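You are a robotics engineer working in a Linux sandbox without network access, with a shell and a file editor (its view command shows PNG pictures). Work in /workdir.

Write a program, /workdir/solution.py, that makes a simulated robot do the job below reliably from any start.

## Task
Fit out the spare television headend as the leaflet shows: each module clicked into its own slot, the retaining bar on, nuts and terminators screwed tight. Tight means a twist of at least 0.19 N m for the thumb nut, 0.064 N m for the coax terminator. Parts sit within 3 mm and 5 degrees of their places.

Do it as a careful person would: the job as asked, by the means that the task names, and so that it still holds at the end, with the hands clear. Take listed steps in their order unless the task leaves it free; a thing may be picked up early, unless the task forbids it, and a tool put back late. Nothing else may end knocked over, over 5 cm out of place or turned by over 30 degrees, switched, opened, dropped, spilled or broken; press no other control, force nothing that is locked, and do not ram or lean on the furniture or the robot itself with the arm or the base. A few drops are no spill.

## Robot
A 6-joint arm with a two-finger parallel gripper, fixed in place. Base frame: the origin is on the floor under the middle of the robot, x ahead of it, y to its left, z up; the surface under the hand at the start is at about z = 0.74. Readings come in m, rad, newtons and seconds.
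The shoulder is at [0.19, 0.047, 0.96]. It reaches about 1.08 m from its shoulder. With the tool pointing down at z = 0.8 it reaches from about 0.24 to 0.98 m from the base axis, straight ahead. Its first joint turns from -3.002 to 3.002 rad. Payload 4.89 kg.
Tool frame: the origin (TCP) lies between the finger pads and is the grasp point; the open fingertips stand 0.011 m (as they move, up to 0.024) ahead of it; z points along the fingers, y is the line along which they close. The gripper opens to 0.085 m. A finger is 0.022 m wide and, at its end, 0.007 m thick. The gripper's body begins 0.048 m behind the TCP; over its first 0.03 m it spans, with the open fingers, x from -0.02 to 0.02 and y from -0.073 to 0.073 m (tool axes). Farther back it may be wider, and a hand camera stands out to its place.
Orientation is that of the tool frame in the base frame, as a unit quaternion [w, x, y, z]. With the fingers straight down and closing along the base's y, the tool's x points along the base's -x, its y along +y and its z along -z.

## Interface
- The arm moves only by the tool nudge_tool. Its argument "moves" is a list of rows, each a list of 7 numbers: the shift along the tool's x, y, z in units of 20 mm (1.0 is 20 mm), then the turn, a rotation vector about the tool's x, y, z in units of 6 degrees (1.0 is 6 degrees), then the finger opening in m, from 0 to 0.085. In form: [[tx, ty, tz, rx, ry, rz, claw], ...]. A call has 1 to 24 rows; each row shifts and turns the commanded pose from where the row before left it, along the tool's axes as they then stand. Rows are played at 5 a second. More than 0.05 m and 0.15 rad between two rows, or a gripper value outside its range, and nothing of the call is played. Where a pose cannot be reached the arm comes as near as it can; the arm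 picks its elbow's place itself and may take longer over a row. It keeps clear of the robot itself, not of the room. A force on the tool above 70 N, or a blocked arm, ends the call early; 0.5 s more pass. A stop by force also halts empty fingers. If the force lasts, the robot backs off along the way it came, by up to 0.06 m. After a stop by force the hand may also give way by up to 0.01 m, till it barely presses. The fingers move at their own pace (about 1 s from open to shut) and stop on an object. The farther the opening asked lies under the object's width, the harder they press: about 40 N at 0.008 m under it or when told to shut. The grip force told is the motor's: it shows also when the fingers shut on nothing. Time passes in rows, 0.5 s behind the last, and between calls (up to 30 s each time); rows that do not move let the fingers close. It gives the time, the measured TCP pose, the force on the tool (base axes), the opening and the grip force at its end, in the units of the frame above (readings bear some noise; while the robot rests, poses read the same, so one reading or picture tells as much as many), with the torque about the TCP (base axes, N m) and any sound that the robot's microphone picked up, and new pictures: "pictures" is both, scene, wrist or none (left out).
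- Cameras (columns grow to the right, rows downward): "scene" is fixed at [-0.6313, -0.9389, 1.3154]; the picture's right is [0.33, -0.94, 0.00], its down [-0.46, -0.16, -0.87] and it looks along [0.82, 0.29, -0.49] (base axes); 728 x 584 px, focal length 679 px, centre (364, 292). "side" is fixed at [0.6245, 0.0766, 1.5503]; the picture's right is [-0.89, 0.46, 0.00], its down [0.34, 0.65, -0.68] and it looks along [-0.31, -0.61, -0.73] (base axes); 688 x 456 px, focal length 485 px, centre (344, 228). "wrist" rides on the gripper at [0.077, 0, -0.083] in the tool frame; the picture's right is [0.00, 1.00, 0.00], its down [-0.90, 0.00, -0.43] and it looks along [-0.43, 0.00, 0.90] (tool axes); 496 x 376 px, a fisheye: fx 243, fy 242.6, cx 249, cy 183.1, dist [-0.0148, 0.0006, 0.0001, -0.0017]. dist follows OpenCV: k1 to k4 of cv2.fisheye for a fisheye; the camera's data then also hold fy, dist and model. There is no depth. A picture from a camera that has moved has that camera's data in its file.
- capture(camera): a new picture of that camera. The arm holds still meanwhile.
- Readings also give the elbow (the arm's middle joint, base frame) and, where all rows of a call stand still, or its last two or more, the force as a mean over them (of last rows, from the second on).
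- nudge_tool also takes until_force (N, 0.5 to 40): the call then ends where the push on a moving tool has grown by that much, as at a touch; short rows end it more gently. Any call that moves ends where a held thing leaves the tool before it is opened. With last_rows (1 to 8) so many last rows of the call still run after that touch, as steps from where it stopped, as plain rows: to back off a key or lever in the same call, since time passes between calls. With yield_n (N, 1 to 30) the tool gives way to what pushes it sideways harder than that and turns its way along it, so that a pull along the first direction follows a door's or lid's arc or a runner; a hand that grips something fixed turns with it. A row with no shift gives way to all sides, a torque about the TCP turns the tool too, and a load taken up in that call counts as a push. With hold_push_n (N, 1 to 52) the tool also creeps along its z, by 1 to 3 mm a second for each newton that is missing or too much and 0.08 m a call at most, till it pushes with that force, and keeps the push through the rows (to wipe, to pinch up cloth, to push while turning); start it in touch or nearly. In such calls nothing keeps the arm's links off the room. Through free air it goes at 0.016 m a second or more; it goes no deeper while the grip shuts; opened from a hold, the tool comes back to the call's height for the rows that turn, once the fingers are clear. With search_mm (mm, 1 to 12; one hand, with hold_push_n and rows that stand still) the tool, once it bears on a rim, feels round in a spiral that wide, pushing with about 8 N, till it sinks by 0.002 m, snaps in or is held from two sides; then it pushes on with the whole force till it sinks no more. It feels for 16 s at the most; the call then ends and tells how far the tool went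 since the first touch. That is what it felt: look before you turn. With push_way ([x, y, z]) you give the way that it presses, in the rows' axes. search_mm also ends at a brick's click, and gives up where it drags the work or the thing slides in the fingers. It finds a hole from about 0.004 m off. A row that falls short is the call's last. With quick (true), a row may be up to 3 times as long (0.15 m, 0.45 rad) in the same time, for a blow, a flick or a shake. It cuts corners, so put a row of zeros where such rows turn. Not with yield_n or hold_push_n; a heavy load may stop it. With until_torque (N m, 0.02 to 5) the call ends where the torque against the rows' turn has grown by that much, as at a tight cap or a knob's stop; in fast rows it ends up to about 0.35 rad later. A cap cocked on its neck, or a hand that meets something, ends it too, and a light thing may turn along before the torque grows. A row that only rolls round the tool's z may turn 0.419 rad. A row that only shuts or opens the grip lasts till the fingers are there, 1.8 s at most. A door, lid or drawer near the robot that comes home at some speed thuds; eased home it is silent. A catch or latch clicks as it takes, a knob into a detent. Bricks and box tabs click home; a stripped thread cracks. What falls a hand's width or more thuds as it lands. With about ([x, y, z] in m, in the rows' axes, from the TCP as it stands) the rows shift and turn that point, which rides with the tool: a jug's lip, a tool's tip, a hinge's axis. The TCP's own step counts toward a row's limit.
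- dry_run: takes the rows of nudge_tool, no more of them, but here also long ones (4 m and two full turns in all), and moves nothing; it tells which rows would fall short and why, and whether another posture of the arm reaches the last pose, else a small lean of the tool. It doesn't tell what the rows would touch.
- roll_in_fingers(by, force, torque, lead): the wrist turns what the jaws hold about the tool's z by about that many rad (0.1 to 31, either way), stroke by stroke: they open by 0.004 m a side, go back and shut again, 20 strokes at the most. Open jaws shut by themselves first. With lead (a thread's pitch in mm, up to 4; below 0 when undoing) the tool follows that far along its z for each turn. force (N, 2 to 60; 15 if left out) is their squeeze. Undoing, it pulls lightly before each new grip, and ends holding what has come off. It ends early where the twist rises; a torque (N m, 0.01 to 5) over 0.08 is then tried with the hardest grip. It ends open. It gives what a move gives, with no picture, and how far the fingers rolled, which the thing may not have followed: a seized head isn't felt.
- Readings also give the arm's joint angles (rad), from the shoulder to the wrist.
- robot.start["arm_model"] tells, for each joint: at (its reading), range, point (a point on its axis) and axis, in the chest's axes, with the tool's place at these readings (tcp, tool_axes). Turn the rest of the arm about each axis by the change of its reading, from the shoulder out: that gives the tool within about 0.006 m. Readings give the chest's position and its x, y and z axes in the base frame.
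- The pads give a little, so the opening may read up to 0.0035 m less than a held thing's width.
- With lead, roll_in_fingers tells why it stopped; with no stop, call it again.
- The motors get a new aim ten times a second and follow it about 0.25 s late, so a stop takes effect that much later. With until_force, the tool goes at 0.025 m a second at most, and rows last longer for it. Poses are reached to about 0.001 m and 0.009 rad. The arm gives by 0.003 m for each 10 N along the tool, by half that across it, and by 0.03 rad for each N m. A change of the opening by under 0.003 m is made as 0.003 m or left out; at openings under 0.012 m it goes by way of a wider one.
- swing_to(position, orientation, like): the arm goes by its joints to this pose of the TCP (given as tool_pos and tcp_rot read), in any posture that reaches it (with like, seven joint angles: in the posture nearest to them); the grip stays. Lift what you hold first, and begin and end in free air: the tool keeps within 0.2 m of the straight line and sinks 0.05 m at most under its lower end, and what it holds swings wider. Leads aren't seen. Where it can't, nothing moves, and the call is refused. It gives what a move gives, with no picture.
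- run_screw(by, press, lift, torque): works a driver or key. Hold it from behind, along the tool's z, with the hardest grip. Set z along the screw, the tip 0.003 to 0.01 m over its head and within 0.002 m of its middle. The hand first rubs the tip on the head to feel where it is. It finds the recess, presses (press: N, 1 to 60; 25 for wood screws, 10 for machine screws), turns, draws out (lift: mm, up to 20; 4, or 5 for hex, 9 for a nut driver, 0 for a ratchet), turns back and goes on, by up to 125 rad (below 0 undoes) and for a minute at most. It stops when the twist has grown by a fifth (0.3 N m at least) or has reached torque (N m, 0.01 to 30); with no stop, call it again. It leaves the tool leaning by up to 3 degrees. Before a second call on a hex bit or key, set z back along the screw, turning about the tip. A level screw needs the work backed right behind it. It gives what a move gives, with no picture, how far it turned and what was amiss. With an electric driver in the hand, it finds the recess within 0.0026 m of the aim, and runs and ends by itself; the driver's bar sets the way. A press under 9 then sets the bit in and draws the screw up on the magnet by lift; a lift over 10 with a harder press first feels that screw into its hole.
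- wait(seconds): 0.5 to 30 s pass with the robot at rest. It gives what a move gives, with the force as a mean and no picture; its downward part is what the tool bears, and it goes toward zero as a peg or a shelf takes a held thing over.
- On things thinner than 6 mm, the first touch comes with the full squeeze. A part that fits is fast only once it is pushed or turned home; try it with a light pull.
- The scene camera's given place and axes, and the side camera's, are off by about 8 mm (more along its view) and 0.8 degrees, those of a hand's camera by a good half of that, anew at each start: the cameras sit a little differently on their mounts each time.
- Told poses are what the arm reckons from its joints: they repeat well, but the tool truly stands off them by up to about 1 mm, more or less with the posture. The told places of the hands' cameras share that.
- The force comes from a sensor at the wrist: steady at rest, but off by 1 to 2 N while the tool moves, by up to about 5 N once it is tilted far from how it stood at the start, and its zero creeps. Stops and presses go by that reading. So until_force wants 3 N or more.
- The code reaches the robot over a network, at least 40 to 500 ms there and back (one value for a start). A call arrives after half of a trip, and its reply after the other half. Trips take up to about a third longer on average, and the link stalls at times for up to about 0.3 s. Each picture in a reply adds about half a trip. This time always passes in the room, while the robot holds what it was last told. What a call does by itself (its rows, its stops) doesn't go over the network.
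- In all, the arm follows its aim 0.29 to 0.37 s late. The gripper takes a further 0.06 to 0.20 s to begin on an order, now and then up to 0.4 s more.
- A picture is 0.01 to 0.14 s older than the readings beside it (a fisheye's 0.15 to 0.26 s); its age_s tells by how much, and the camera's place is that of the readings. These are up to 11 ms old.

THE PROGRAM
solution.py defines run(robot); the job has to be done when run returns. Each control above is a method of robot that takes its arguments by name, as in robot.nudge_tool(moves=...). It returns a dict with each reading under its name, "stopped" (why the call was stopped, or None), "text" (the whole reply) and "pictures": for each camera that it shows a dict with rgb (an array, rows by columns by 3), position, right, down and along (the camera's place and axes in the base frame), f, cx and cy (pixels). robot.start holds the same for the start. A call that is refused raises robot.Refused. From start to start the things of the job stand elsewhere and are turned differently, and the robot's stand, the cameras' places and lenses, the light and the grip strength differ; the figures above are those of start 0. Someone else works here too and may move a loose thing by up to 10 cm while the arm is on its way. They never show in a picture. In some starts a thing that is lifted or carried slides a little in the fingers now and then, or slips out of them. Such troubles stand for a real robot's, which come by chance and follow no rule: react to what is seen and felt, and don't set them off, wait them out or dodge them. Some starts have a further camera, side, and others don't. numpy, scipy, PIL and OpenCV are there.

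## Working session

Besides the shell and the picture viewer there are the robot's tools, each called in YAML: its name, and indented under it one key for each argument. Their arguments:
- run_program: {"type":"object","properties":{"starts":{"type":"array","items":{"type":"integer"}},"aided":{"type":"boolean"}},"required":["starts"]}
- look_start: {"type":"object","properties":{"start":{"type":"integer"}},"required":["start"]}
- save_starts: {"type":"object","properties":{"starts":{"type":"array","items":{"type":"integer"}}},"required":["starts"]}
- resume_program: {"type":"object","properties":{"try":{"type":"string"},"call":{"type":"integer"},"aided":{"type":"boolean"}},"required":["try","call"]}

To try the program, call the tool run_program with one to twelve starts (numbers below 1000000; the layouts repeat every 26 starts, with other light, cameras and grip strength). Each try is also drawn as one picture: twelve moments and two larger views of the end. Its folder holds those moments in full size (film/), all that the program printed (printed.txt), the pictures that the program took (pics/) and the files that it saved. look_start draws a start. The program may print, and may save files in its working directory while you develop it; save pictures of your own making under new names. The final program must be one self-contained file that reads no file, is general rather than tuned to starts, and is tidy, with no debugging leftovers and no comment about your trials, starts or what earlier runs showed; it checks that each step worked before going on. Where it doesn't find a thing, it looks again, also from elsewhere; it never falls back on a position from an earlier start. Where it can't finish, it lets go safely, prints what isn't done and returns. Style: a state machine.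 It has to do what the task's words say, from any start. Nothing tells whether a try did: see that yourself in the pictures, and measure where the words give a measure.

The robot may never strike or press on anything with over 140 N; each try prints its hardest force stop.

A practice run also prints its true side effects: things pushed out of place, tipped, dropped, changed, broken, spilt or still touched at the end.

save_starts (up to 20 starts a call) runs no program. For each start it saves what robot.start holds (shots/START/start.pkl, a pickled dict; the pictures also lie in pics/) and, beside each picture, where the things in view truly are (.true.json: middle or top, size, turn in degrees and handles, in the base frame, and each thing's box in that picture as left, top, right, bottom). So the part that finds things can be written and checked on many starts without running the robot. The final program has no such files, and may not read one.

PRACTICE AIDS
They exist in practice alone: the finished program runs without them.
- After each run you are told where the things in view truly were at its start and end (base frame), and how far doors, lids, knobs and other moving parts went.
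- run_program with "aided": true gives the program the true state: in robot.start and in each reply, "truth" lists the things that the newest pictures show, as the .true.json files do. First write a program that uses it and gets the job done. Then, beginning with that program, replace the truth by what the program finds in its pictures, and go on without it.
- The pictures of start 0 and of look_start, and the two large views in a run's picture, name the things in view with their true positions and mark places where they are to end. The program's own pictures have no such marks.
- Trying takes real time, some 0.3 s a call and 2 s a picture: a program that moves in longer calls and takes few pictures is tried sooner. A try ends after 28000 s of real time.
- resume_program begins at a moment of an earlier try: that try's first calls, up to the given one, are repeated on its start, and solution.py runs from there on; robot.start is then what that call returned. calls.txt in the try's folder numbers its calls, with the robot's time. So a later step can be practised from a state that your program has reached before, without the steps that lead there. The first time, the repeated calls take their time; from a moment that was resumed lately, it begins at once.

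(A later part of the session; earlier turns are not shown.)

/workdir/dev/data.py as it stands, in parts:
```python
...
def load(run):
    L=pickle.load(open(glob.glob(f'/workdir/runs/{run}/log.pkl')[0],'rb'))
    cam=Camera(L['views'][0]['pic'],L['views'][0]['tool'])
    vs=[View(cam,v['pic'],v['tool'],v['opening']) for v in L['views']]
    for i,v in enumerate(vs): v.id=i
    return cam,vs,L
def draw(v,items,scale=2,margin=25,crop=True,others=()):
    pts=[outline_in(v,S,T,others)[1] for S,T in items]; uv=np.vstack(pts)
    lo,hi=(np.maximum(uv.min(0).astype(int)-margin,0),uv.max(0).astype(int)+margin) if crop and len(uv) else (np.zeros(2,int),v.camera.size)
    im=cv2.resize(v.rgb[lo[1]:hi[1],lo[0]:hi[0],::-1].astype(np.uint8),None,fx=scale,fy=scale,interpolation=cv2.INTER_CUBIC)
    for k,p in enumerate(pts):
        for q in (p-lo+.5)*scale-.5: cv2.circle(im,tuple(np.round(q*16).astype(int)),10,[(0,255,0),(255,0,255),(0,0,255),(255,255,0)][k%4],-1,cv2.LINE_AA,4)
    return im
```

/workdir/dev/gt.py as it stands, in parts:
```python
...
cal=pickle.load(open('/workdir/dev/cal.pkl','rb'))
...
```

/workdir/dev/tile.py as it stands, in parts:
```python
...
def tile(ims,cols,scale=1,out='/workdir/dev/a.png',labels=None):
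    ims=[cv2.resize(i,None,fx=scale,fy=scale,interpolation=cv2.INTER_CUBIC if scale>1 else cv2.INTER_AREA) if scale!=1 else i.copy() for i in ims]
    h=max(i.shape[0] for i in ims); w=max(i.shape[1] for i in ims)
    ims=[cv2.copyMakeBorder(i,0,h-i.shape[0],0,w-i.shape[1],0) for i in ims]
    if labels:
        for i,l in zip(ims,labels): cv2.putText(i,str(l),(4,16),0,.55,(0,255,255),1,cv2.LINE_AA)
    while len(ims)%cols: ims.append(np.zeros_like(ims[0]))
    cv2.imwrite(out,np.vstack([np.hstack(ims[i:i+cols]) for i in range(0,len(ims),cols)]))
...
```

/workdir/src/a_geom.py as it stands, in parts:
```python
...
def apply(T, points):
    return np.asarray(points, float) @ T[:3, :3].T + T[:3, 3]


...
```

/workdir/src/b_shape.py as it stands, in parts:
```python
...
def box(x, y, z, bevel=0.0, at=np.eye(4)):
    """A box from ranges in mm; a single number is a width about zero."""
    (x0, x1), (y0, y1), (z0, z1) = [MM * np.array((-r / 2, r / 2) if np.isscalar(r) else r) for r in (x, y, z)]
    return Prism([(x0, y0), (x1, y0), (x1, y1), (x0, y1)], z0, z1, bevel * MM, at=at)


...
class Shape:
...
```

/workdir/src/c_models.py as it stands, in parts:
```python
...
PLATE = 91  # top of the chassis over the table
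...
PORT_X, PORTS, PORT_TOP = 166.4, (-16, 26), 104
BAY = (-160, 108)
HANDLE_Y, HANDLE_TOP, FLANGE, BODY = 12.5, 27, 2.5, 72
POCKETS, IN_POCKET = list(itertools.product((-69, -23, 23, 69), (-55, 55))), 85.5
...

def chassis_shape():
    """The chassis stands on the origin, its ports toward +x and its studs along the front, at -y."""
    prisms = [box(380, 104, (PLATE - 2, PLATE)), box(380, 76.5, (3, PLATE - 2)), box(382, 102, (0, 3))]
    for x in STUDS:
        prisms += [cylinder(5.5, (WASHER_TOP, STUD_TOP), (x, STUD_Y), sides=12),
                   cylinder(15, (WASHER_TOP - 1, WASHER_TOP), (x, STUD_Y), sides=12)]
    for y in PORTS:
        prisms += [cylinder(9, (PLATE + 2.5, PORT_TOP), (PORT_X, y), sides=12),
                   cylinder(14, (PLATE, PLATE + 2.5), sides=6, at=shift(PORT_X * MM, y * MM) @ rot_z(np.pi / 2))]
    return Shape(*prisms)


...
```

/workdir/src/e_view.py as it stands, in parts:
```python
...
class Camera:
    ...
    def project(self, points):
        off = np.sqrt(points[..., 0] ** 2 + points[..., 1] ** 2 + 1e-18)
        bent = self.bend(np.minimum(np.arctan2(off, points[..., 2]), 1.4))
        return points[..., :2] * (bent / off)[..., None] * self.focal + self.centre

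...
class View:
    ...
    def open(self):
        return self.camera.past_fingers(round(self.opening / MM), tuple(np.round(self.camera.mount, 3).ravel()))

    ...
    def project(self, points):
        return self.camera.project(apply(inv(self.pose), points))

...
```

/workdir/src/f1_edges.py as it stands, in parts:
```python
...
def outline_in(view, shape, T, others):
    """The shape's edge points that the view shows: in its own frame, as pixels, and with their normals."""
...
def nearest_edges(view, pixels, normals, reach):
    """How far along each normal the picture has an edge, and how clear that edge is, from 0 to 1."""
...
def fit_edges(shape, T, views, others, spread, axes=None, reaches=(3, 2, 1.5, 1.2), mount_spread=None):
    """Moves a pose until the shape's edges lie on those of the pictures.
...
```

View /workdir/dev/a.png

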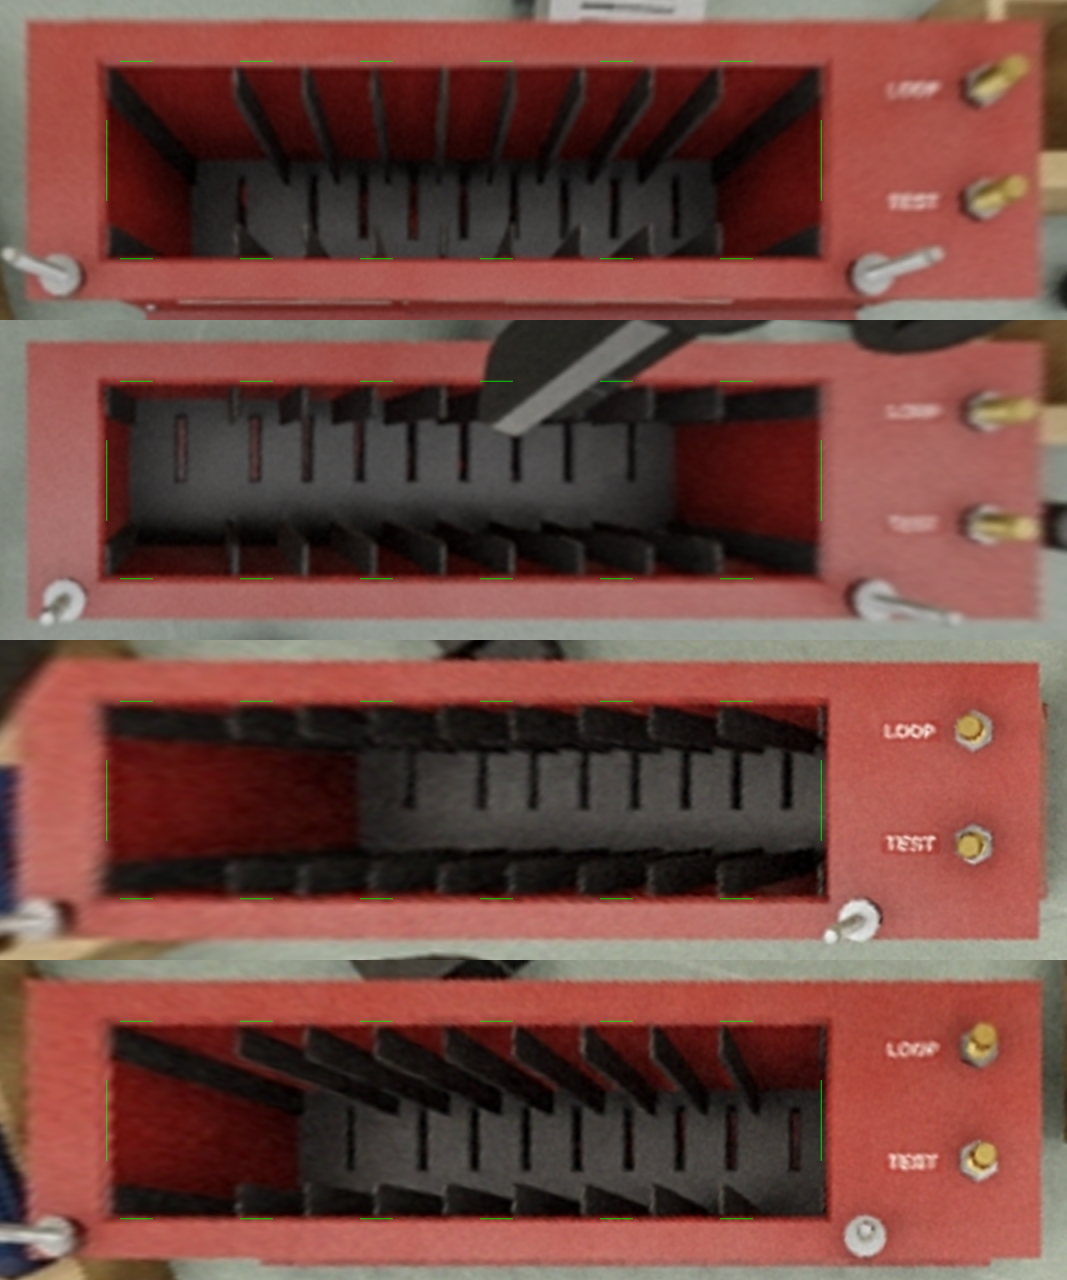

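```bash
cd /workdir/dev; python3 - <<'EOF'
s=open('../src/c_models.py').read()
s=s.replace("BAY = (-160, 108)\n","")
s=s.replace('''def chassis_shape():''','''def chassis_shape(x0=-162, x1=110.5, y=37):''')
s=s.replace('''    prisms = [box(380, 104, (PLATE - 2, PLATE)), box(380, 76.5, (3, PLATE - 2)), box(382, 102, (0, 3))]
''','''    plate = [(380, (-52, -y)), (380, (y, 52)), ((-190, x0), 2 * y), ((x1, 190), 2 * y)]
    prisms = [box(*piece, (PLATE - 2, PLATE)) for piece in plate] + [box(380, 76.5, (3, PLATE - 0.2)), box(382, 102, (0, 3))]
''')
open('../src/c_models.py','w').write(s)
EOF
cat > t_bay.py <<'EOF'
from gt import *
s=open('../src/c_models.py').read()
def shape(x0,x1,y):
    P=list(chassis_shape(x0,x1,y).prisms); P[4]=box(380,76.5,(3,89.5)); return Shape(*P)
S=shape(-162,110.5,37); R={}
for s in(0,5,9,11,16,24):
    cam,vs,L=load(f'011_start{s}'); CH,cam.correction=cal[s]; use=[vs[0]]+vs[3:]
    CH,sup=fit_edges(S,CH,use,[],(10,10,10,.01,.01,3),reaches=(3,2,1.5,1.2),mount_spread=(4,4,4,1,1,1)); print(s,sup,np.array(gap(CH,cal[s][0]))*1e3)
    for v in vs[11:]:
        p,px,n=outline_in(v,S,CH,[]); off,cl=nearest_edges(v,px,n,2)
        for name,m,ax in[('x0',abs(p[:,0]+.162)<1e-4,0),('x1',abs(p[:,0]-.1105)<1e-4,0),('y+',abs(p[:,1]-.037)<1e-4,1),('y-',abs(p[:,1]+.037)<1e-4,1),('X0',abs(p[:,0]+.19)<1e-4,0),('X1',abs(p[:,0]-.19)<1e-4,0),('Y+',abs(p[:,1]-.052)<1e-4,1),('Y-',abs(p[:,1]+.052)<1e-4,1)]:
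            m=m&(p[:,2]>.0905)&(cl>.5); d=np.sum((v.project(apply(CH,p[m]+np.eye(3)[ax]*MM))-px[m])*n[m],1); k=abs(d)>.5
            R.setdefault(name,[]).extend(off[m][k]/d[k])
for k,v in R.items(): print(k,len(v),np.percentile(v,[25,50,75]))
tile([draw(v,[(S,CH)],2,crop=False) for v in vs[12:14]],2,.75)
EOF
OMP_NUM_THREADS=1 python3 t_bay.py
```

```text
0 0.75321394 [0.219 0.303]
5 0.77852494 [0.127 0.109]
9 0.79756206 [0.246 0.22 ]
11 0.78557605 [0.095 0.149]
16 0.7847705 [0.171 0.532]
24 0.75476944 [0.478 0.182]
x0 397 [-1.062  0.784  1.992]
x1 633 [-1.945 -0.347  0.602]
y+ 2436 [-1.502 -1.105 -0.763]
y- 2550 [-0.721  0.022  0.617]
X0 434 [-0.422 -0.159  0.094]
X1 591 [-0.137  0.183  0.449]
Y+ 3137 [0.029 0.199 0.392]
Y- 3054 [-0.185  0.039  0.234]
```

View /workdir/dev/a.png

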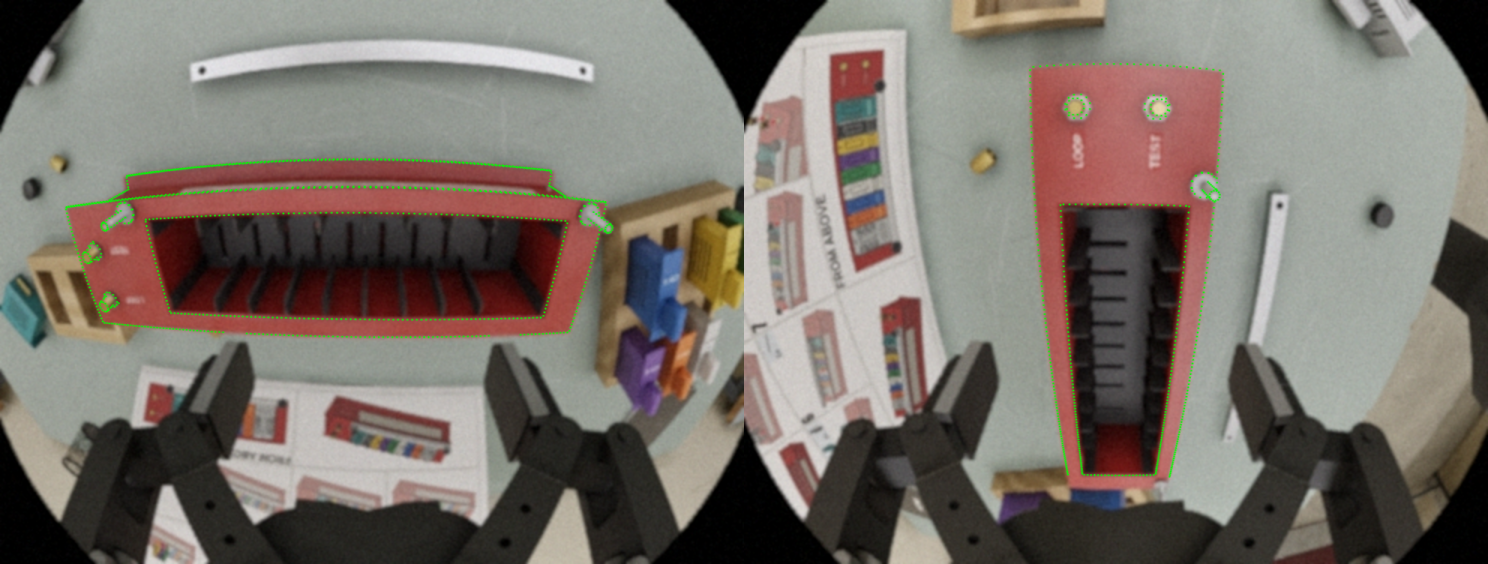

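```bash
cd /workdir; ls; ls src dev; wc -l src/*; cat src/a_geom.py src/b_shape.py
```

```text
dev
pics
runs
shots
solution.py
src
start0
dev:
__pycache__
a.png
b.png
ba.py
basic.py
c3.py
cal.pkl
ch_par.pkl
col.pkl
col.py
data.py
easel.py
f0.png
f1.png
f10.png
f11.png
f16.png
f2.png
f22.png
f24.png
f4.png
f5.png
f7.png
f9.png
gt.pkl
gt.py
lay.py
m_ch.py
m_mod.py
m_scene_0.png
m_scene_18.png
m_scene_9.png
m_side_0.png
m_side_18.png
m_side_9.png
m_wrist_0.png
m_wrist_18.png
m_wrist_9.png
mont.py
o1
o2
pos3.pkl
survey.py
t1.py
t2.py
t3.py
t4.py
t5.py
t6.py
t7.py
t_bay.py
t_col.py
t_dbg.py
t_dbg2.py
t_find.py
t_kin.py
t_map.py
t_nut.py
tile.py
truth.py
vis0.py

src:
__pycache__
a_geom.py
b_shape.py
c_models.py
d_space.py
e_view.py
f1_edges.py
f2_kinds.py
f3_search.py
f4_scene.py
f_look.py
g_arm.py
tracing.py
      0 src/__pycache__
    153 src/a_geom.py
    155 src/b_shape.py
     99 src/c_models.py
    106 src/d_space.py
    151 src/e_view.py
     90 src/f1_edges.py
     93 src/f2_kinds.py
    118 src/f3_search.py
    275 src/f4_scene.py
     14 src/f_look.py
     92 src/g_arm.py
     40 src/tracing.py
   1386 total
import collections
import functools
import itertools

import cv2
import numpy as np
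from scipy.spatial import ConvexHull
from scipy.spatial.transform import Rotation

# --------------------------------------------------------------------------------------------
# Poses are 4 x 4 matrices; lengths are in metres and angles in radians.
# --------------------------------------------------------------------------------------------
MM = 1e-3
DEG = np.pi / 180
UP = np.array([0.0, 0.0, 1.0])


def pose(xyz=(0, 0, 0), rotvec=(0, 0, 0)):
    T = np.eye(4)
    T[:3, :3] = cv2.Rodrigues(np.array(rotvec, float))[0]
    T[:3, 3] = xyz
    return T


def shift(x=0.0, y=0.0, z=0.0):
    return pose((x, y, z))


def rot_x(a):
    return pose(rotvec=(a, 0, 0))


def rot_y(a):
    return pose(rotvec=(0, a, 0))


def rot_z(a):
    return pose(rotvec=(0, 0, a))


def inv(T):
    out = np.eye(4)
    out[:3, :3] = T[:3, :3].T
    out[:3, 3] = -T[:3, :3].T @ T[:3, 3]
    return out


def apply(T, points):
    return np.asarray(points, float) @ T[:3, :3].T + T[:3, 3]


def unit(v):
    v = np.asarray(v, float)
    return v / np.maximum(np.linalg.norm(v, axis=-1, keepdims=True), 1e-12)


def ramp(x, zero, one):
    return np.clip((x - zero) / (one - zero), 0, 1)


def wrap(a):
    return (a + np.pi) % (2 * np.pi) - np.pi


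def rotvec_of(T):
    return Rotation.from_matrix(T[:3, :3]).as_rotvec()


def yaw_of(T):
    return np.arctan2(T[1, 0], T[0, 0])


def gap(A, B):
    """Distance and angle between two poses."""
    return np.linalg.norm(A[:3, 3] - B[:3, 3]), np.linalg.norm(rotvec_of(inv(A) @ B))


def blend(A, B, s):
    T = A @ pose(rotvec=s * rotvec_of(inv(A) @ B))
    T[:3, 3] = (1 - s) * A[:3, 3] + s * B[:3, 3]
    return T


def frame(origin, y_axis, z_axis):
    T = np.eye(4)
    T[:3, 2] = unit(z_axis)
    T[:3, 0] = unit(np.cross(y_axis, z_axis))
    T[:3, 1] = np.cross(T[:3, 2], T[:3, 0])
    T[:3, 3] = origin
    return T


DOWN = rot_y(np.pi)


class Kinematics:
    """Closed-form model of the arm, in the elbow-up, wrist-down posture."""

    def __init__(self, start):
        model = start["arm_model"]
        points = np.array(model["point"]) + start["chest position"]
        tcp = np.array(model["tcp"]) + start["chest position"]
        side = np.array(model["axis"][1])
        tool_z = np.array(model["axis"][6])

        def in_plane(v):
            return np.linalg.norm(v - side * (v @ side))

        self.base = points[0]
        self.upper = in_plane(points[3] - points[1])
        self.fore = in_plane(points[4] - points[3])
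        self.offset = (points[5] - points[0]) @ side
        self.wrist = -(tcp - points[5]) @ np.array(model["axis"][5])
        self.hand = (tcp - points[5]) @ tool_z
        self.limits = np.delete(np.array(model["range"]), 2, axis=0)

    def links(self, q):
        """Frames of the shoulder, the elbow, the wrist's first joint and the tool."""
        shoulder = shift(*self.base) @ rot_z(q[0]) @ rot_y(q[1])
        elbow = shoulder @ shift(z=self.upper) @ rot_y(q[2])
        wrist = elbow @ shift(z=self.fore) @ rot_y(-q[3])
        tool = (wrist @ shift(self.wrist, self.offset) @ rot_x(np.pi / 2 - q[4]) @ DOWN
                @ rot_z(q[5]) @ shift(z=self.hand))
        return shoulder, elbow, wrist, tool

    def forward(self, q):
        return self.links(q)[3]

    def solve(self, T):
        """Joint angles for a tool pose, or None where the arm cannot take it."""
        z = T[:3, 2]
        centre = T[:3, 3] - self.hand * z - self.base
        radius = np.hypot(centre[0], centre[1])
        if radius < self.offset + 0.08:
            return None
        q0 = wrap(np.arctan2(centre[1], centre[0]) - np.arcsin(self.offset / radius))
        out = np.array([np.cos(q0), np.sin(q0), 0.0])
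        side = np.array([-out[1], out[0], 0.0])
        q4 = np.arccos(np.clip(z @ side, -1, 1))
        pitch = np.arctan2(-z @ out, -z[2])
        ahead = np.cos(pitch) * out - np.sin(pitch) * UP
        q5 = np.arctan2(T[:3, 1] @ ahead, -T[:3, 0] @ ahead)
        joint = centre - self.wrist * ahead
        r, h = joint @ out, joint[2]
        cos_elbow = (r * r + h * h - self.upper ** 2 - self.fore ** 2) / (2 * self.upper * self.fore)
        if abs(cos_elbow) > 1:
            return None
        q2 = np.arccos(cos_elbow)
        q1 = np.arctan2(r, h) - np.arctan2(self.fore * np.sin(q2), self.upper + self.fore * cos_elbow)
        q = np.array([q0, q1, q2, q1 + q2 - pitch, q4, q5])
        margin = np.array([0.05, 0.05, 0.15, 0.05, 0.05, 0.06])
        inside = np.all(q > self.limits[:, 0] + margin) and np.all(q < self.limits[:, 1] - margin)
        return q if inside and 0.4 < q4 < np.pi - 0.4 else None
from a_geom import *  # BUILD-DROP


# --------------------------------------------------------------------------------------------
# Shapes: unions of upright prisms, for drawing outlines and for keeping clear
# --------------------------------------------------------------------------------------------
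class Prism:
    """A convex polygon (counter-clockwise) drawn out along z, with edges rounded by `bevel`."""

    def __init__(self, corners, z0, z1, bevel=0.0, smooth=False, at=np.eye(4)):
        corners = np.array(corners, float)
        n = len(corners)
        along = unit(np.roll(corners, -1, axis=0) - corners)
        sides = np.column_stack([along[:, 1], -along[:, 0], np.zeros(n)])
        before = np.roll(sides, 1, axis=0)
        inset = (sides + before) / (1 + np.sum(sides * before, axis=1, keepdims=True))
        low = np.column_stack([corners, np.full(n, z0 + bevel)]) - bevel * inset
        high = low + UP * (z1 - z0 - 2 * bevel)
        ups = np.tile(UP, (n, 1))
        R = at[:3, :3]
        self.starts = apply(at, np.vstack([low, high, low]))
        self.ends = apply(at, np.vstack([np.roll(low, -1, axis=0), np.roll(high, -1, axis=0), high]))
        self.faces = np.stack([np.vstack([sides, sides, sides]), np.vstack([-ups, ups, before])], 1) @ R.T
        self.bevel = np.full(3 * n, bevel)
        self.smooth = np.repeat([False, False, smooth], n)
        self.normals = np.vstack([sides, UP, -UP]) @ R.T
        depths = np.r_[np.sum(sides[:, :2] * corners, axis=1), z1, -z0]
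        self.depths = depths + self.normals @ at[:3, 3]
        self.corners = apply(at, np.column_stack([np.tile(corners, (2, 1)), np.repeat([z0, z1], n)]))
        least, most = np.r_[corners.min(axis=0), z0], np.r_[corners.max(axis=0), z1]
        self.middle, self.half = at @ shift(*(least + most) / 2), (most - least) / 2
        self.rounding = self.half[:2].min() if smooth else 0.0

    def distance(self, points):
        """Signed distance of points from the prism; too small rather than too large near edges."""
        return (points @ self.normals.T - self.depths).max(axis=-1)

    def entry(self, eye, points, grow):
        """The share of the way from the eye to each point that is free of the prism, grown by `grow`."""
        rate = (points - eye) @ self.normals.T
        rate[np.abs(rate) < 1e-12] = 1e-12
        t = (self.depths + grow - self.normals @ eye) / rate
        enter = np.where(rate < 0, t, 0).max(axis=1)
        return np.where(enter < np.where(rate > 0, t, 1).min(axis=1), np.minimum(enter, 1), 1)


def box(x, y, z, bevel=0.0, at=np.eye(4)):
    """A box from ranges in mm; a single number is a width about zero."""
    (x0, x1), (y0, y1), (z0, z1) = [MM * np.array((-r / 2, r / 2) if np.isscalar(r) else r) for r in (x, y, z)]
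    return Prism([(x0, y0), (x1, y0), (x1, y1), (x0, y1)], z0, z1, bevel * MM, at=at)


def cylinder(diameter, z, xy=(0, 0), bevel=0.0, sides=20, at=np.eye(4)):
    """An upright cylinder, in mm."""
    a = np.arange(sides) * 2 * np.pi / sides
    corners = np.column_stack([np.cos(a), np.sin(a)]) * diameter / (1 + np.cos(np.pi / sides)) + xy
    return Prism(corners * MM, z[0] * MM, z[1] * MM, bevel * MM, smooth=True, at=at)


class Shape:
    def __init__(self, *prisms):
        self.prisms = prisms
        for name in ("starts", "ends", "faces", "bevel", "smooth", "corners"):
            setattr(self, name, np.concatenate([getattr(p, name) for p in prisms]))
        self.owner = np.concatenate([np.full(len(p.bevel), i) for i, p in enumerate(prisms)])
        self.low, self.high = self.corners.min(axis=0), self.corners.max(axis=0)
        self.centre = (self.low + self.high) / 2
        self.bounds = np.array(list(itertools.product(*zip(self.low, self.high))))
        self.radius = np.linalg.norm(self.corners - self.centre, axis=1).max()

    def distance(self, points):
        return np.min([p.distance(points) for p in self.prisms], axis=0)

    def facets(self, count):
        """Points spread evenly over the surface, and their normals, each as long as its share of the area."""
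        hulls = [ConvexHull(prism.corners) for prism in self.prisms]
        a, b, c = np.vstack([hull.points[hull.simplices] for hull in hulls]).transpose(1, 0, 2)
        normals = np.vstack([hull.equations[:, :3] for hull in hulls])
        area = np.cumsum(np.linalg.norm(np.cross(b - a, c - a), axis=1) / 2)
        i = np.searchsorted(area, (np.arange(count) + 0.5) / count * area[-1])
        uv = (0.3 + np.arange(count)[:, None] * (0.754878, 0.569840)) % 1
        uv = np.where(uv.sum(axis=1, keepdims=True) > 1, 1 - uv, uv)
        points = a[i] + uv[:, :1] * (b - a)[i] + uv[:, 1:] * (c - a)[i]
        outside = self.distance(points + 0.1 * MM * normals[i]) > 0
        return points[outside], normals[i][outside] * area[-1] / count

    def patches(self):
        """Corners of convex pieces, short enough for a fisheye to draw them nearly straight."""
        patches = []
        for prism in self.prisms:
            local = apply(inv(prism.middle), prism.corners)
            cuts = [np.linspace(-h, h, int(h / 0.03) + 2) for h in prism.half]
            for cell in itertools.product(*[zip(c, c[1:]) for c in cuts]):
                patches.append(apply(prism.middle, np.clip(local, *np.transpose(cell))))
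        return patches

    def surface(self, spacing):
        """Points spread over the corners, the edges and the faces."""
        edge, fraction = self.stations(spacing)
        points = [self.corners, self.starts[edge] + fraction[:, None] * (self.ends - self.starts)[edge]]
        for prism in self.prisms:
            low, high = np.split(prism.corners, 2)
            for corner, side, up in zip(low, np.roll(low, -1, axis=0) - low, high - low):
                a, b = [np.linspace(0, 1, int(np.linalg.norm(v) / spacing / 1.5) + 2)[1:-1] for v in (side, up)]
                points.append((corner + a[:, None, None] * side + b[:, None] * up).reshape(-1, 3))
        points = np.vstack(points)
        cells = np.round(points[len(self.corners):] / spacing).astype(int)
        return np.vstack([self.corners, points[len(self.corners) + np.unique(cells, axis=0, return_index=True)[1]]])

    def stations(self, spacing):
        """Edge numbers and fractions of points spread along the edges."""
        length = np.linalg.norm(self.ends - self.starts, axis=1)
        count = np.maximum(1, np.round(length / spacing)).astype(int)
        edge = np.repeat(np.arange(len(count)), count)
        first = np.repeat(np.cumsum(count) - count, count)
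        return edge, (np.arange(len(edge)) - first + 0.5) / count[edge]

    def creases(self, count):
        """Points spread along the edges, a step along the edge from each, the faces beside it, and its smoothness."""
        length = np.linalg.norm(self.ends - self.starts, axis=1)
        spacing = length.sum() / count
        edge, fraction = self.stations(spacing)
        along, faces = (self.ends - self.starts)[edge], self.faces[edge]
        points = self.starts[edge] + fraction[:, None] * along + self.bevel[edge, None] * unit(faces.sum(axis=1))
        across = (faces[:, 0] - faces[:, 1]) * 0.3 * MM
        free = np.minimum(self.distance(points + across), self.distance(points - across)) > -0.05 * MM
        steps = along / np.bincount(edge)[edge, None]
        return points[free], steps[free], faces[free], (self.smooth | (self.bevel > 1.2 * MM))[edge][free]

    def edge_points(self, eye, edge, fraction):
        """Points on the edges as the eye sees them, their tangents and outward ways, and the faces in view."""
        along = self.ends[edge] - self.starts[edge]
        points = self.starts[edge] + fraction[:, None] * along
        faces = self.faces[edge]
        ray = unit(eye - points)
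        front = np.sum(np.einsum("nij,nj->ni", faces, ray) > 0, axis=1)
        middle = unit(faces.sum(axis=1))
        outward = unit(np.cross(along, ray))
        outward *= np.where(np.sum(outward * middle, axis=1) < 0, -1, 1)[:, None]
        points += self.bevel[edge, None] * np.where(front[:, None] == 1, outward, middle)
        return points, unit(along), outward, front

    def outline(self, eye, spacing):
        """The stations that the eye sees, on rims and on sharp creases."""
        edge, fraction = self.stations(spacing)
        points, _, _, front = self.edge_points(eye, edge, fraction)
        keep = (front == 1) | ((front == 2) & ~self.smooth[edge] & (self.bevel[edge] < 1.2 * MM))
        edge, fraction, points = edge[keep], fraction[keep], points[keep]
        across = (self.faces[edge, 0] - self.faces[edge, 1]) * 0.3 * MM
        keep = np.ones(len(edge), bool)
        for i, prism in enumerate(self.prisms):
            joined = np.minimum(prism.distance(points + across), prism.distance(points - across)) < 0
            keep &= (self.owner[edge] == i) | ~(joined | (prism.entry(eye, points, -0.1 * MM) < 1))
        return edge[keep], fraction[keep]wc: src/__pycache__: Is a directory
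```

```bash
cd /workdir; cat src/c_models.py src/d_space.py
```

```text
from b_shape import *  # BUILD-DROP

# --------------------------------------------------------------------------------------------
# The hand, and the things of the job (sizes in mm)
# --------------------------------------------------------------------------------------------
ALONG_X = frame((0, 0, 0), (0, 0, 1), (1, 0, 0))  # a prism's profile in y and z, drawn out along x


def slab(profile, x):
    x0, x1 = (-x / 2, x / 2) if np.isscalar(x) else x
    profile = np.array(profile, float)
    order = cv2.convexHull(profile.astype(np.float32), returnPoints=False).ravel()
    return Prism(profile[order] * MM, x0 * MM, x1 * MM, at=ALONG_X)


def finger_reach(opening):
    """How far the fingertips stand ahead of the TCP."""
    swing = 37.6 - (85 - opening / MM) / 2
    return (11 + 0.94 * (np.sqrt(57.15 ** 2 - swing ** 2) - 43)) * MM


class Hand:
    """The gripper at one opening: its fingers' shape, and balls that cover it with a safety margin."""

    def __init__(self, opening):
        inner, tip = opening / MM / 2, finger_reach(opening) / MM
        joint = np.array([inner + 7.8, tip - 44.6])
        turn = np.arctan2(37.6, 43) - np.arctan2(joint[0] - 12.7, joint[1] + 76.6)
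        knuckle = joint + (17.8, -6.2)
        crank = np.array([30.6, -83.1]) + 31.7 * np.array([np.cos(turn - 0.12), np.sin(turn - 0.12)])

        def link(a, b, radius):
            along = radius * unit(np.subtract(b, a))
            across = np.array([-along[1], along[0]])
            return [end + way * along * k + side * across * (1.4 - k)
                    for end, way in ((a, -1), (b, 1)) for side in (-1, 1) for k in (0.4, 1)]

        pad = [(inner, tip), (inner + 7.2, tip), (inner + 7.8, tip - 37.5), (inner, tip - 37.5)]
        back = [(inner + 7, tip - 3), (inner + 11, tip - 5), (inner + 14.5, tip - 42), (inner + 2, tip - 42)]
        pieces = [(pad, 22, 1.0), (back, 15, 1.5), (link(joint, knuckle, 6.5), 27, 2.5), (link(knuckle, crank, 7), 27, 3),
                  (link(joint, (12.7, -76.6), 6.5), 39, 2.5), (link(crank, (30.6, -83.1), 7), 27, 3)]
        prisms, balls = [], []
        for profile, width, margin in pieces:
            for side in (-1, 1):
                prisms.append(slab(np.array(profile) * (side, 1), width))
                points = Shape(prisms[-1]).surface((5 if margin < 2 else 11) * MM)
                balls.append(np.column_stack([points, np.full(len(points), margin * MM)]))
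        self.pads = len(balls[0]) + len(balls[1])
        self.shape = Shape(*prisms, box(40, 50, (-90, -50)), box(66, 84, (-130, -72)))
        body = [(x, y, -60, 12) for x in (-11, 0, 11) for y in (-15, 0, 15)]
        body += [(x, y, z, 20) for x in (-16, 16) for y in (-24, 0, 24) for z in (-86, -102)]
        body += [(0, 0, z, 46) for z in range(-122, -240, -20)]
        body += [(-42, y, z, 21) for y in (-18, 0, 18) for z in (-101, -116)]
        body += [(x, y, z, r) for y in (-12, 12) for x, z, r in ((81, -99, 22), (88, -112, 20), (55, -122, 16))]
        self.balls = np.vstack(balls + [np.array(body) * MM])

    @staticmethod
    @functools.lru_cache(maxsize=None)
    def in_mm(opening):
        return Hand(opening * MM)

    @staticmethod
    def at(opening):
        return Hand.in_mm(int(np.clip(round(opening / MM), 0, 85)))


PLATE = 91  # top of the chassis over the table
STUDS, STUD_Y, STUD_TOP, WASHER_TOP = (-175.2, 124.2), -44, 118.5, 95.4
PORT_X, PORTS, PORT_TOP = 166.4, (-16, 26), 104
HANDLE_Y, HANDLE_TOP, FLANGE, BODY = 12.5, 27, 2.5, 72
POCKETS, IN_POCKET = list(itertools.product((-69, -23, 23, 69), (-55, 55))), 85.5
BAR_HEIGHT, NUT_HEIGHT, TERMINATOR_HEIGHT = 14, 17, 20


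def chassis_shape(x0=-162, x1=110.5, y=37):
    """The chassis stands on the origin, its ports toward +x and its studs along the front, at -y."""
    plate = [(380, (-52, -y)), (380, (y, 52)), ((-190, x0), 2 * y), ((x1, 190), 2 * y)]
    prisms = [box(*piece, (PLATE - 2, PLATE)) for piece in plate] + [box(380, 76.5, (3, PLATE - 0.2)), box(382, 102, (0, 3))]
    for x in STUDS:
        prisms += [cylinder(5.5, (WASHER_TOP, STUD_TOP), (x, STUD_Y), sides=12),
                   cylinder(15, (WASHER_TOP - 1, WASHER_TOP), (x, STUD_Y), sides=12)]
    for y in PORTS:
        prisms += [cylinder(9, (PLATE + 2.5, PORT_TOP), (PORT_X, y), sides=12),
                   cylinder(14, (PLATE, PLATE + 2.5), sides=6, at=shift(PORT_X * MM, y * MM) @ rot_z(np.pi / 2))]
    return Shape(*prisms)


def module_shape(thick, plug=True):
    """A module hangs from the origin, which lies on the underside of its flange; its handle is toward +y."""
    half = BODY / 2
    profile = [(side * y, z) for side in (-1, 1) for y, z in ((half, 0), (half, 3 - BODY), (half - 3, -BODY))]
    prisms = [slab(profile, thick), box(thick + 3, (-48, 44), (0, FLANGE)),
              box(12, (HANDLE_Y - 18, HANDLE_Y + 18), (0.5, HANDLE_TOP), bevel=2.5)]
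    return Shape(*prisms, *[box(4, (-3, 27), (-BODY - 8, -BODY))] * plug)


def easel_shape():
    """The leaflet leans back from the origin, toward +y, over its foot."""
    return Shape(box(420, (0, 1), (0, 297), at=rot_x(-28 * DEG)), box(420, (2, 190), (0, 1)))
from c_models import *  # BUILD-DROP

# --------------------------------------------------------------------------------------------
# Keeping clear
# --------------------------------------------------------------------------------------------
PEDESTAL = Shape(box((-300, 170), 480, (0, 805)), cylinder(190, (800, 1040), (60, 0)))
FAR = 0.05  # room beyond this is not told apart


class Solids:
    """Placed shapes, as boxes and cylinders to measure distances from."""

    def __init__(self, placed):
        prisms = [(prism, T @ prism.middle) for shape, T in placed for prism in shape.prisms]
        self.origin = np.array([T[:3, 3] for _, T in prisms])
        self.axes = np.array([T[:3, :3] for _, T in prisms])
        self.half = np.array([prism.half for prism, _ in prisms])
        self.rounding = np.array([prism.rounding for prism, _ in prisms])
        self.extent = np.einsum("nij,nj->ni", np.abs(self.axes), self.half)

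    def room(self, balls):
        """The least distance from any of the balls (x, y, z, radius)."""
        points, radius = balls[:, :3], balls[:, 3:]
        low, high = (points - radius).min(axis=0) - FAR, (points + radius).max(axis=0) + FAR
        near = np.all((self.origin + self.extent > low) & (self.origin - self.extent < high), axis=1)
        if not near.any():
            return FAR
        out = np.abs((points - self.origin[near, None]) @ self.axes[near]) - self.half[near, None]
        rounding = self.rounding[near, None]

        def joined(a, b):
            return np.sqrt(np.maximum(a, 0) ** 2 + np.maximum(b, 0) ** 2) + np.minimum(np.maximum(a, b), 0)

        distance = joined(joined(out[..., 0] + rounding, out[..., 1] + rounding) - rounding, out[..., 2])
        return min(FAR, (distance - radius.T).min())


def carried(T, balls):
    return np.column_stack([apply(T, balls[:, :3]), balls[:, 3]])


class Space:
    """The room that the table, the placed shapes and the robot itself leave to the arm."""

    DOUBT = 2 * MM

    def __init__(self, kinematics, table, placed):
        self.kin, self.table = kinematics, table
        self.solids = Solids(list(placed) + [(PEDESTAL, np.eye(4))])

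    def room_of(self, balls):
        return min(self.solids.room(balls) - self.DOUBT, (balls[:, 2] - balls[:, 3]).min() - self.table)

    def arm_room(self, q):
        shoulder, elbow, wrist, tool = self.kin.links(q)
        upper = apply(shoulder, [(0, self.kin.offset, z) for z in np.linspace(0, self.kin.upper, 8)])
        fore = apply(elbow, [(0, 0.01, z) for z in np.linspace(0, self.kin.fore, 8)])
        joints = apply(wrist, [(0, self.kin.offset, 0), (self.kin.wrist, self.kin.offset, 0)])
        hand = apply(tool, [(0, 0, 0.0), (0, 0.045, -0.06), (0, -0.045, -0.06), (0.07, 0, -0.11), (0, 0, -0.15)])
        apart = np.linalg.norm(hand[:, None] - np.vstack([upper, fore]), axis=2).min()
        balls = np.column_stack([np.vstack([fore[3:], joints]), np.full(7, 0.07)])
        return min(self.room_of(balls), apart - 0.095)

    def room(self, T, opening, load=None, q=None):
        """Room left to the hand, its load (balls in the tool frame) and the arm; below zero if there is none."""
        q = self.kin.solve(T) if q is None else q
        if q is None:
            return -1.0
        hand = Hand.at(opening).balls
        room = self.room_of(carried(T, hand if load is None else np.vstack([hand, load])))
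        return room if room < -FAR else min(room, self.arm_room(q))

    def raised(self, T, rise):
        """Joint angles for the pose lifted by `rise`, drawn in toward the base where the reach needs it."""
        inward = -unit(np.r_[T[:2, 3] - self.kin.base[:2], 0])
        for pull in (0, 0.02, 0.05, 0.09, 0.14, -0.04, -0.08):
            q = self.kin.solve(shift(*(rise * UP + pull * inward)) @ T)
            if q is not None:
                return q
        return None

    def route(self, q_from, goal, opening, load=None, margin=0.018):
        """Joint waypoints of the lowest clear way to the goal, or None."""
        q_to, start = self.kin.solve(goal), self.kin.forward(q_from)
        if q_to is None:
            return None
        ends = [(T[:3, 3], self.room(T, opening, load, q)) for T, q in ((start, q_from), (goal, q_to))]

        def clear(a, b):
            count = int(np.abs(b - a) @ (1.0, 0.9, 0.6, 0.35, 0.3, 0.2) / 0.015) + 1
            for i in sorted(range(count + 1), key=lambda i: (i % 4, i)):
                q = a + (b - a) * i / count
                T = self.kin.forward(q)
                need = min(margin, *[room - 1.5 * MM + 0.2 * max(0, np.linalg.norm(T[:3, 3] - p) - 0.1) for p, room in ends])
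                if self.room(T, opening, load, q) < need:
                    return False
            return True

        def over(q, T):
            rises = [(0, q)] + [(rise, self.raised(T, rise)) for rise in (0.025, 0.05, 0.08, 0.11, 0.15, 0.2, 0.27, 0.35)]
            return [(rise, top, functools.cache(functools.partial(clear, q, top))) for rise, top in rises if top is not None]

        for up, down in sorted(itertools.product(over(q_from, start), over(q_to, goal)), key=lambda pair: pair[0][0] + pair[1][0]):
            if up[2]() and down[2]() and clear(up[1], down[1]):
                return [q_from, up[1], down[1], q_to]
        return None
```

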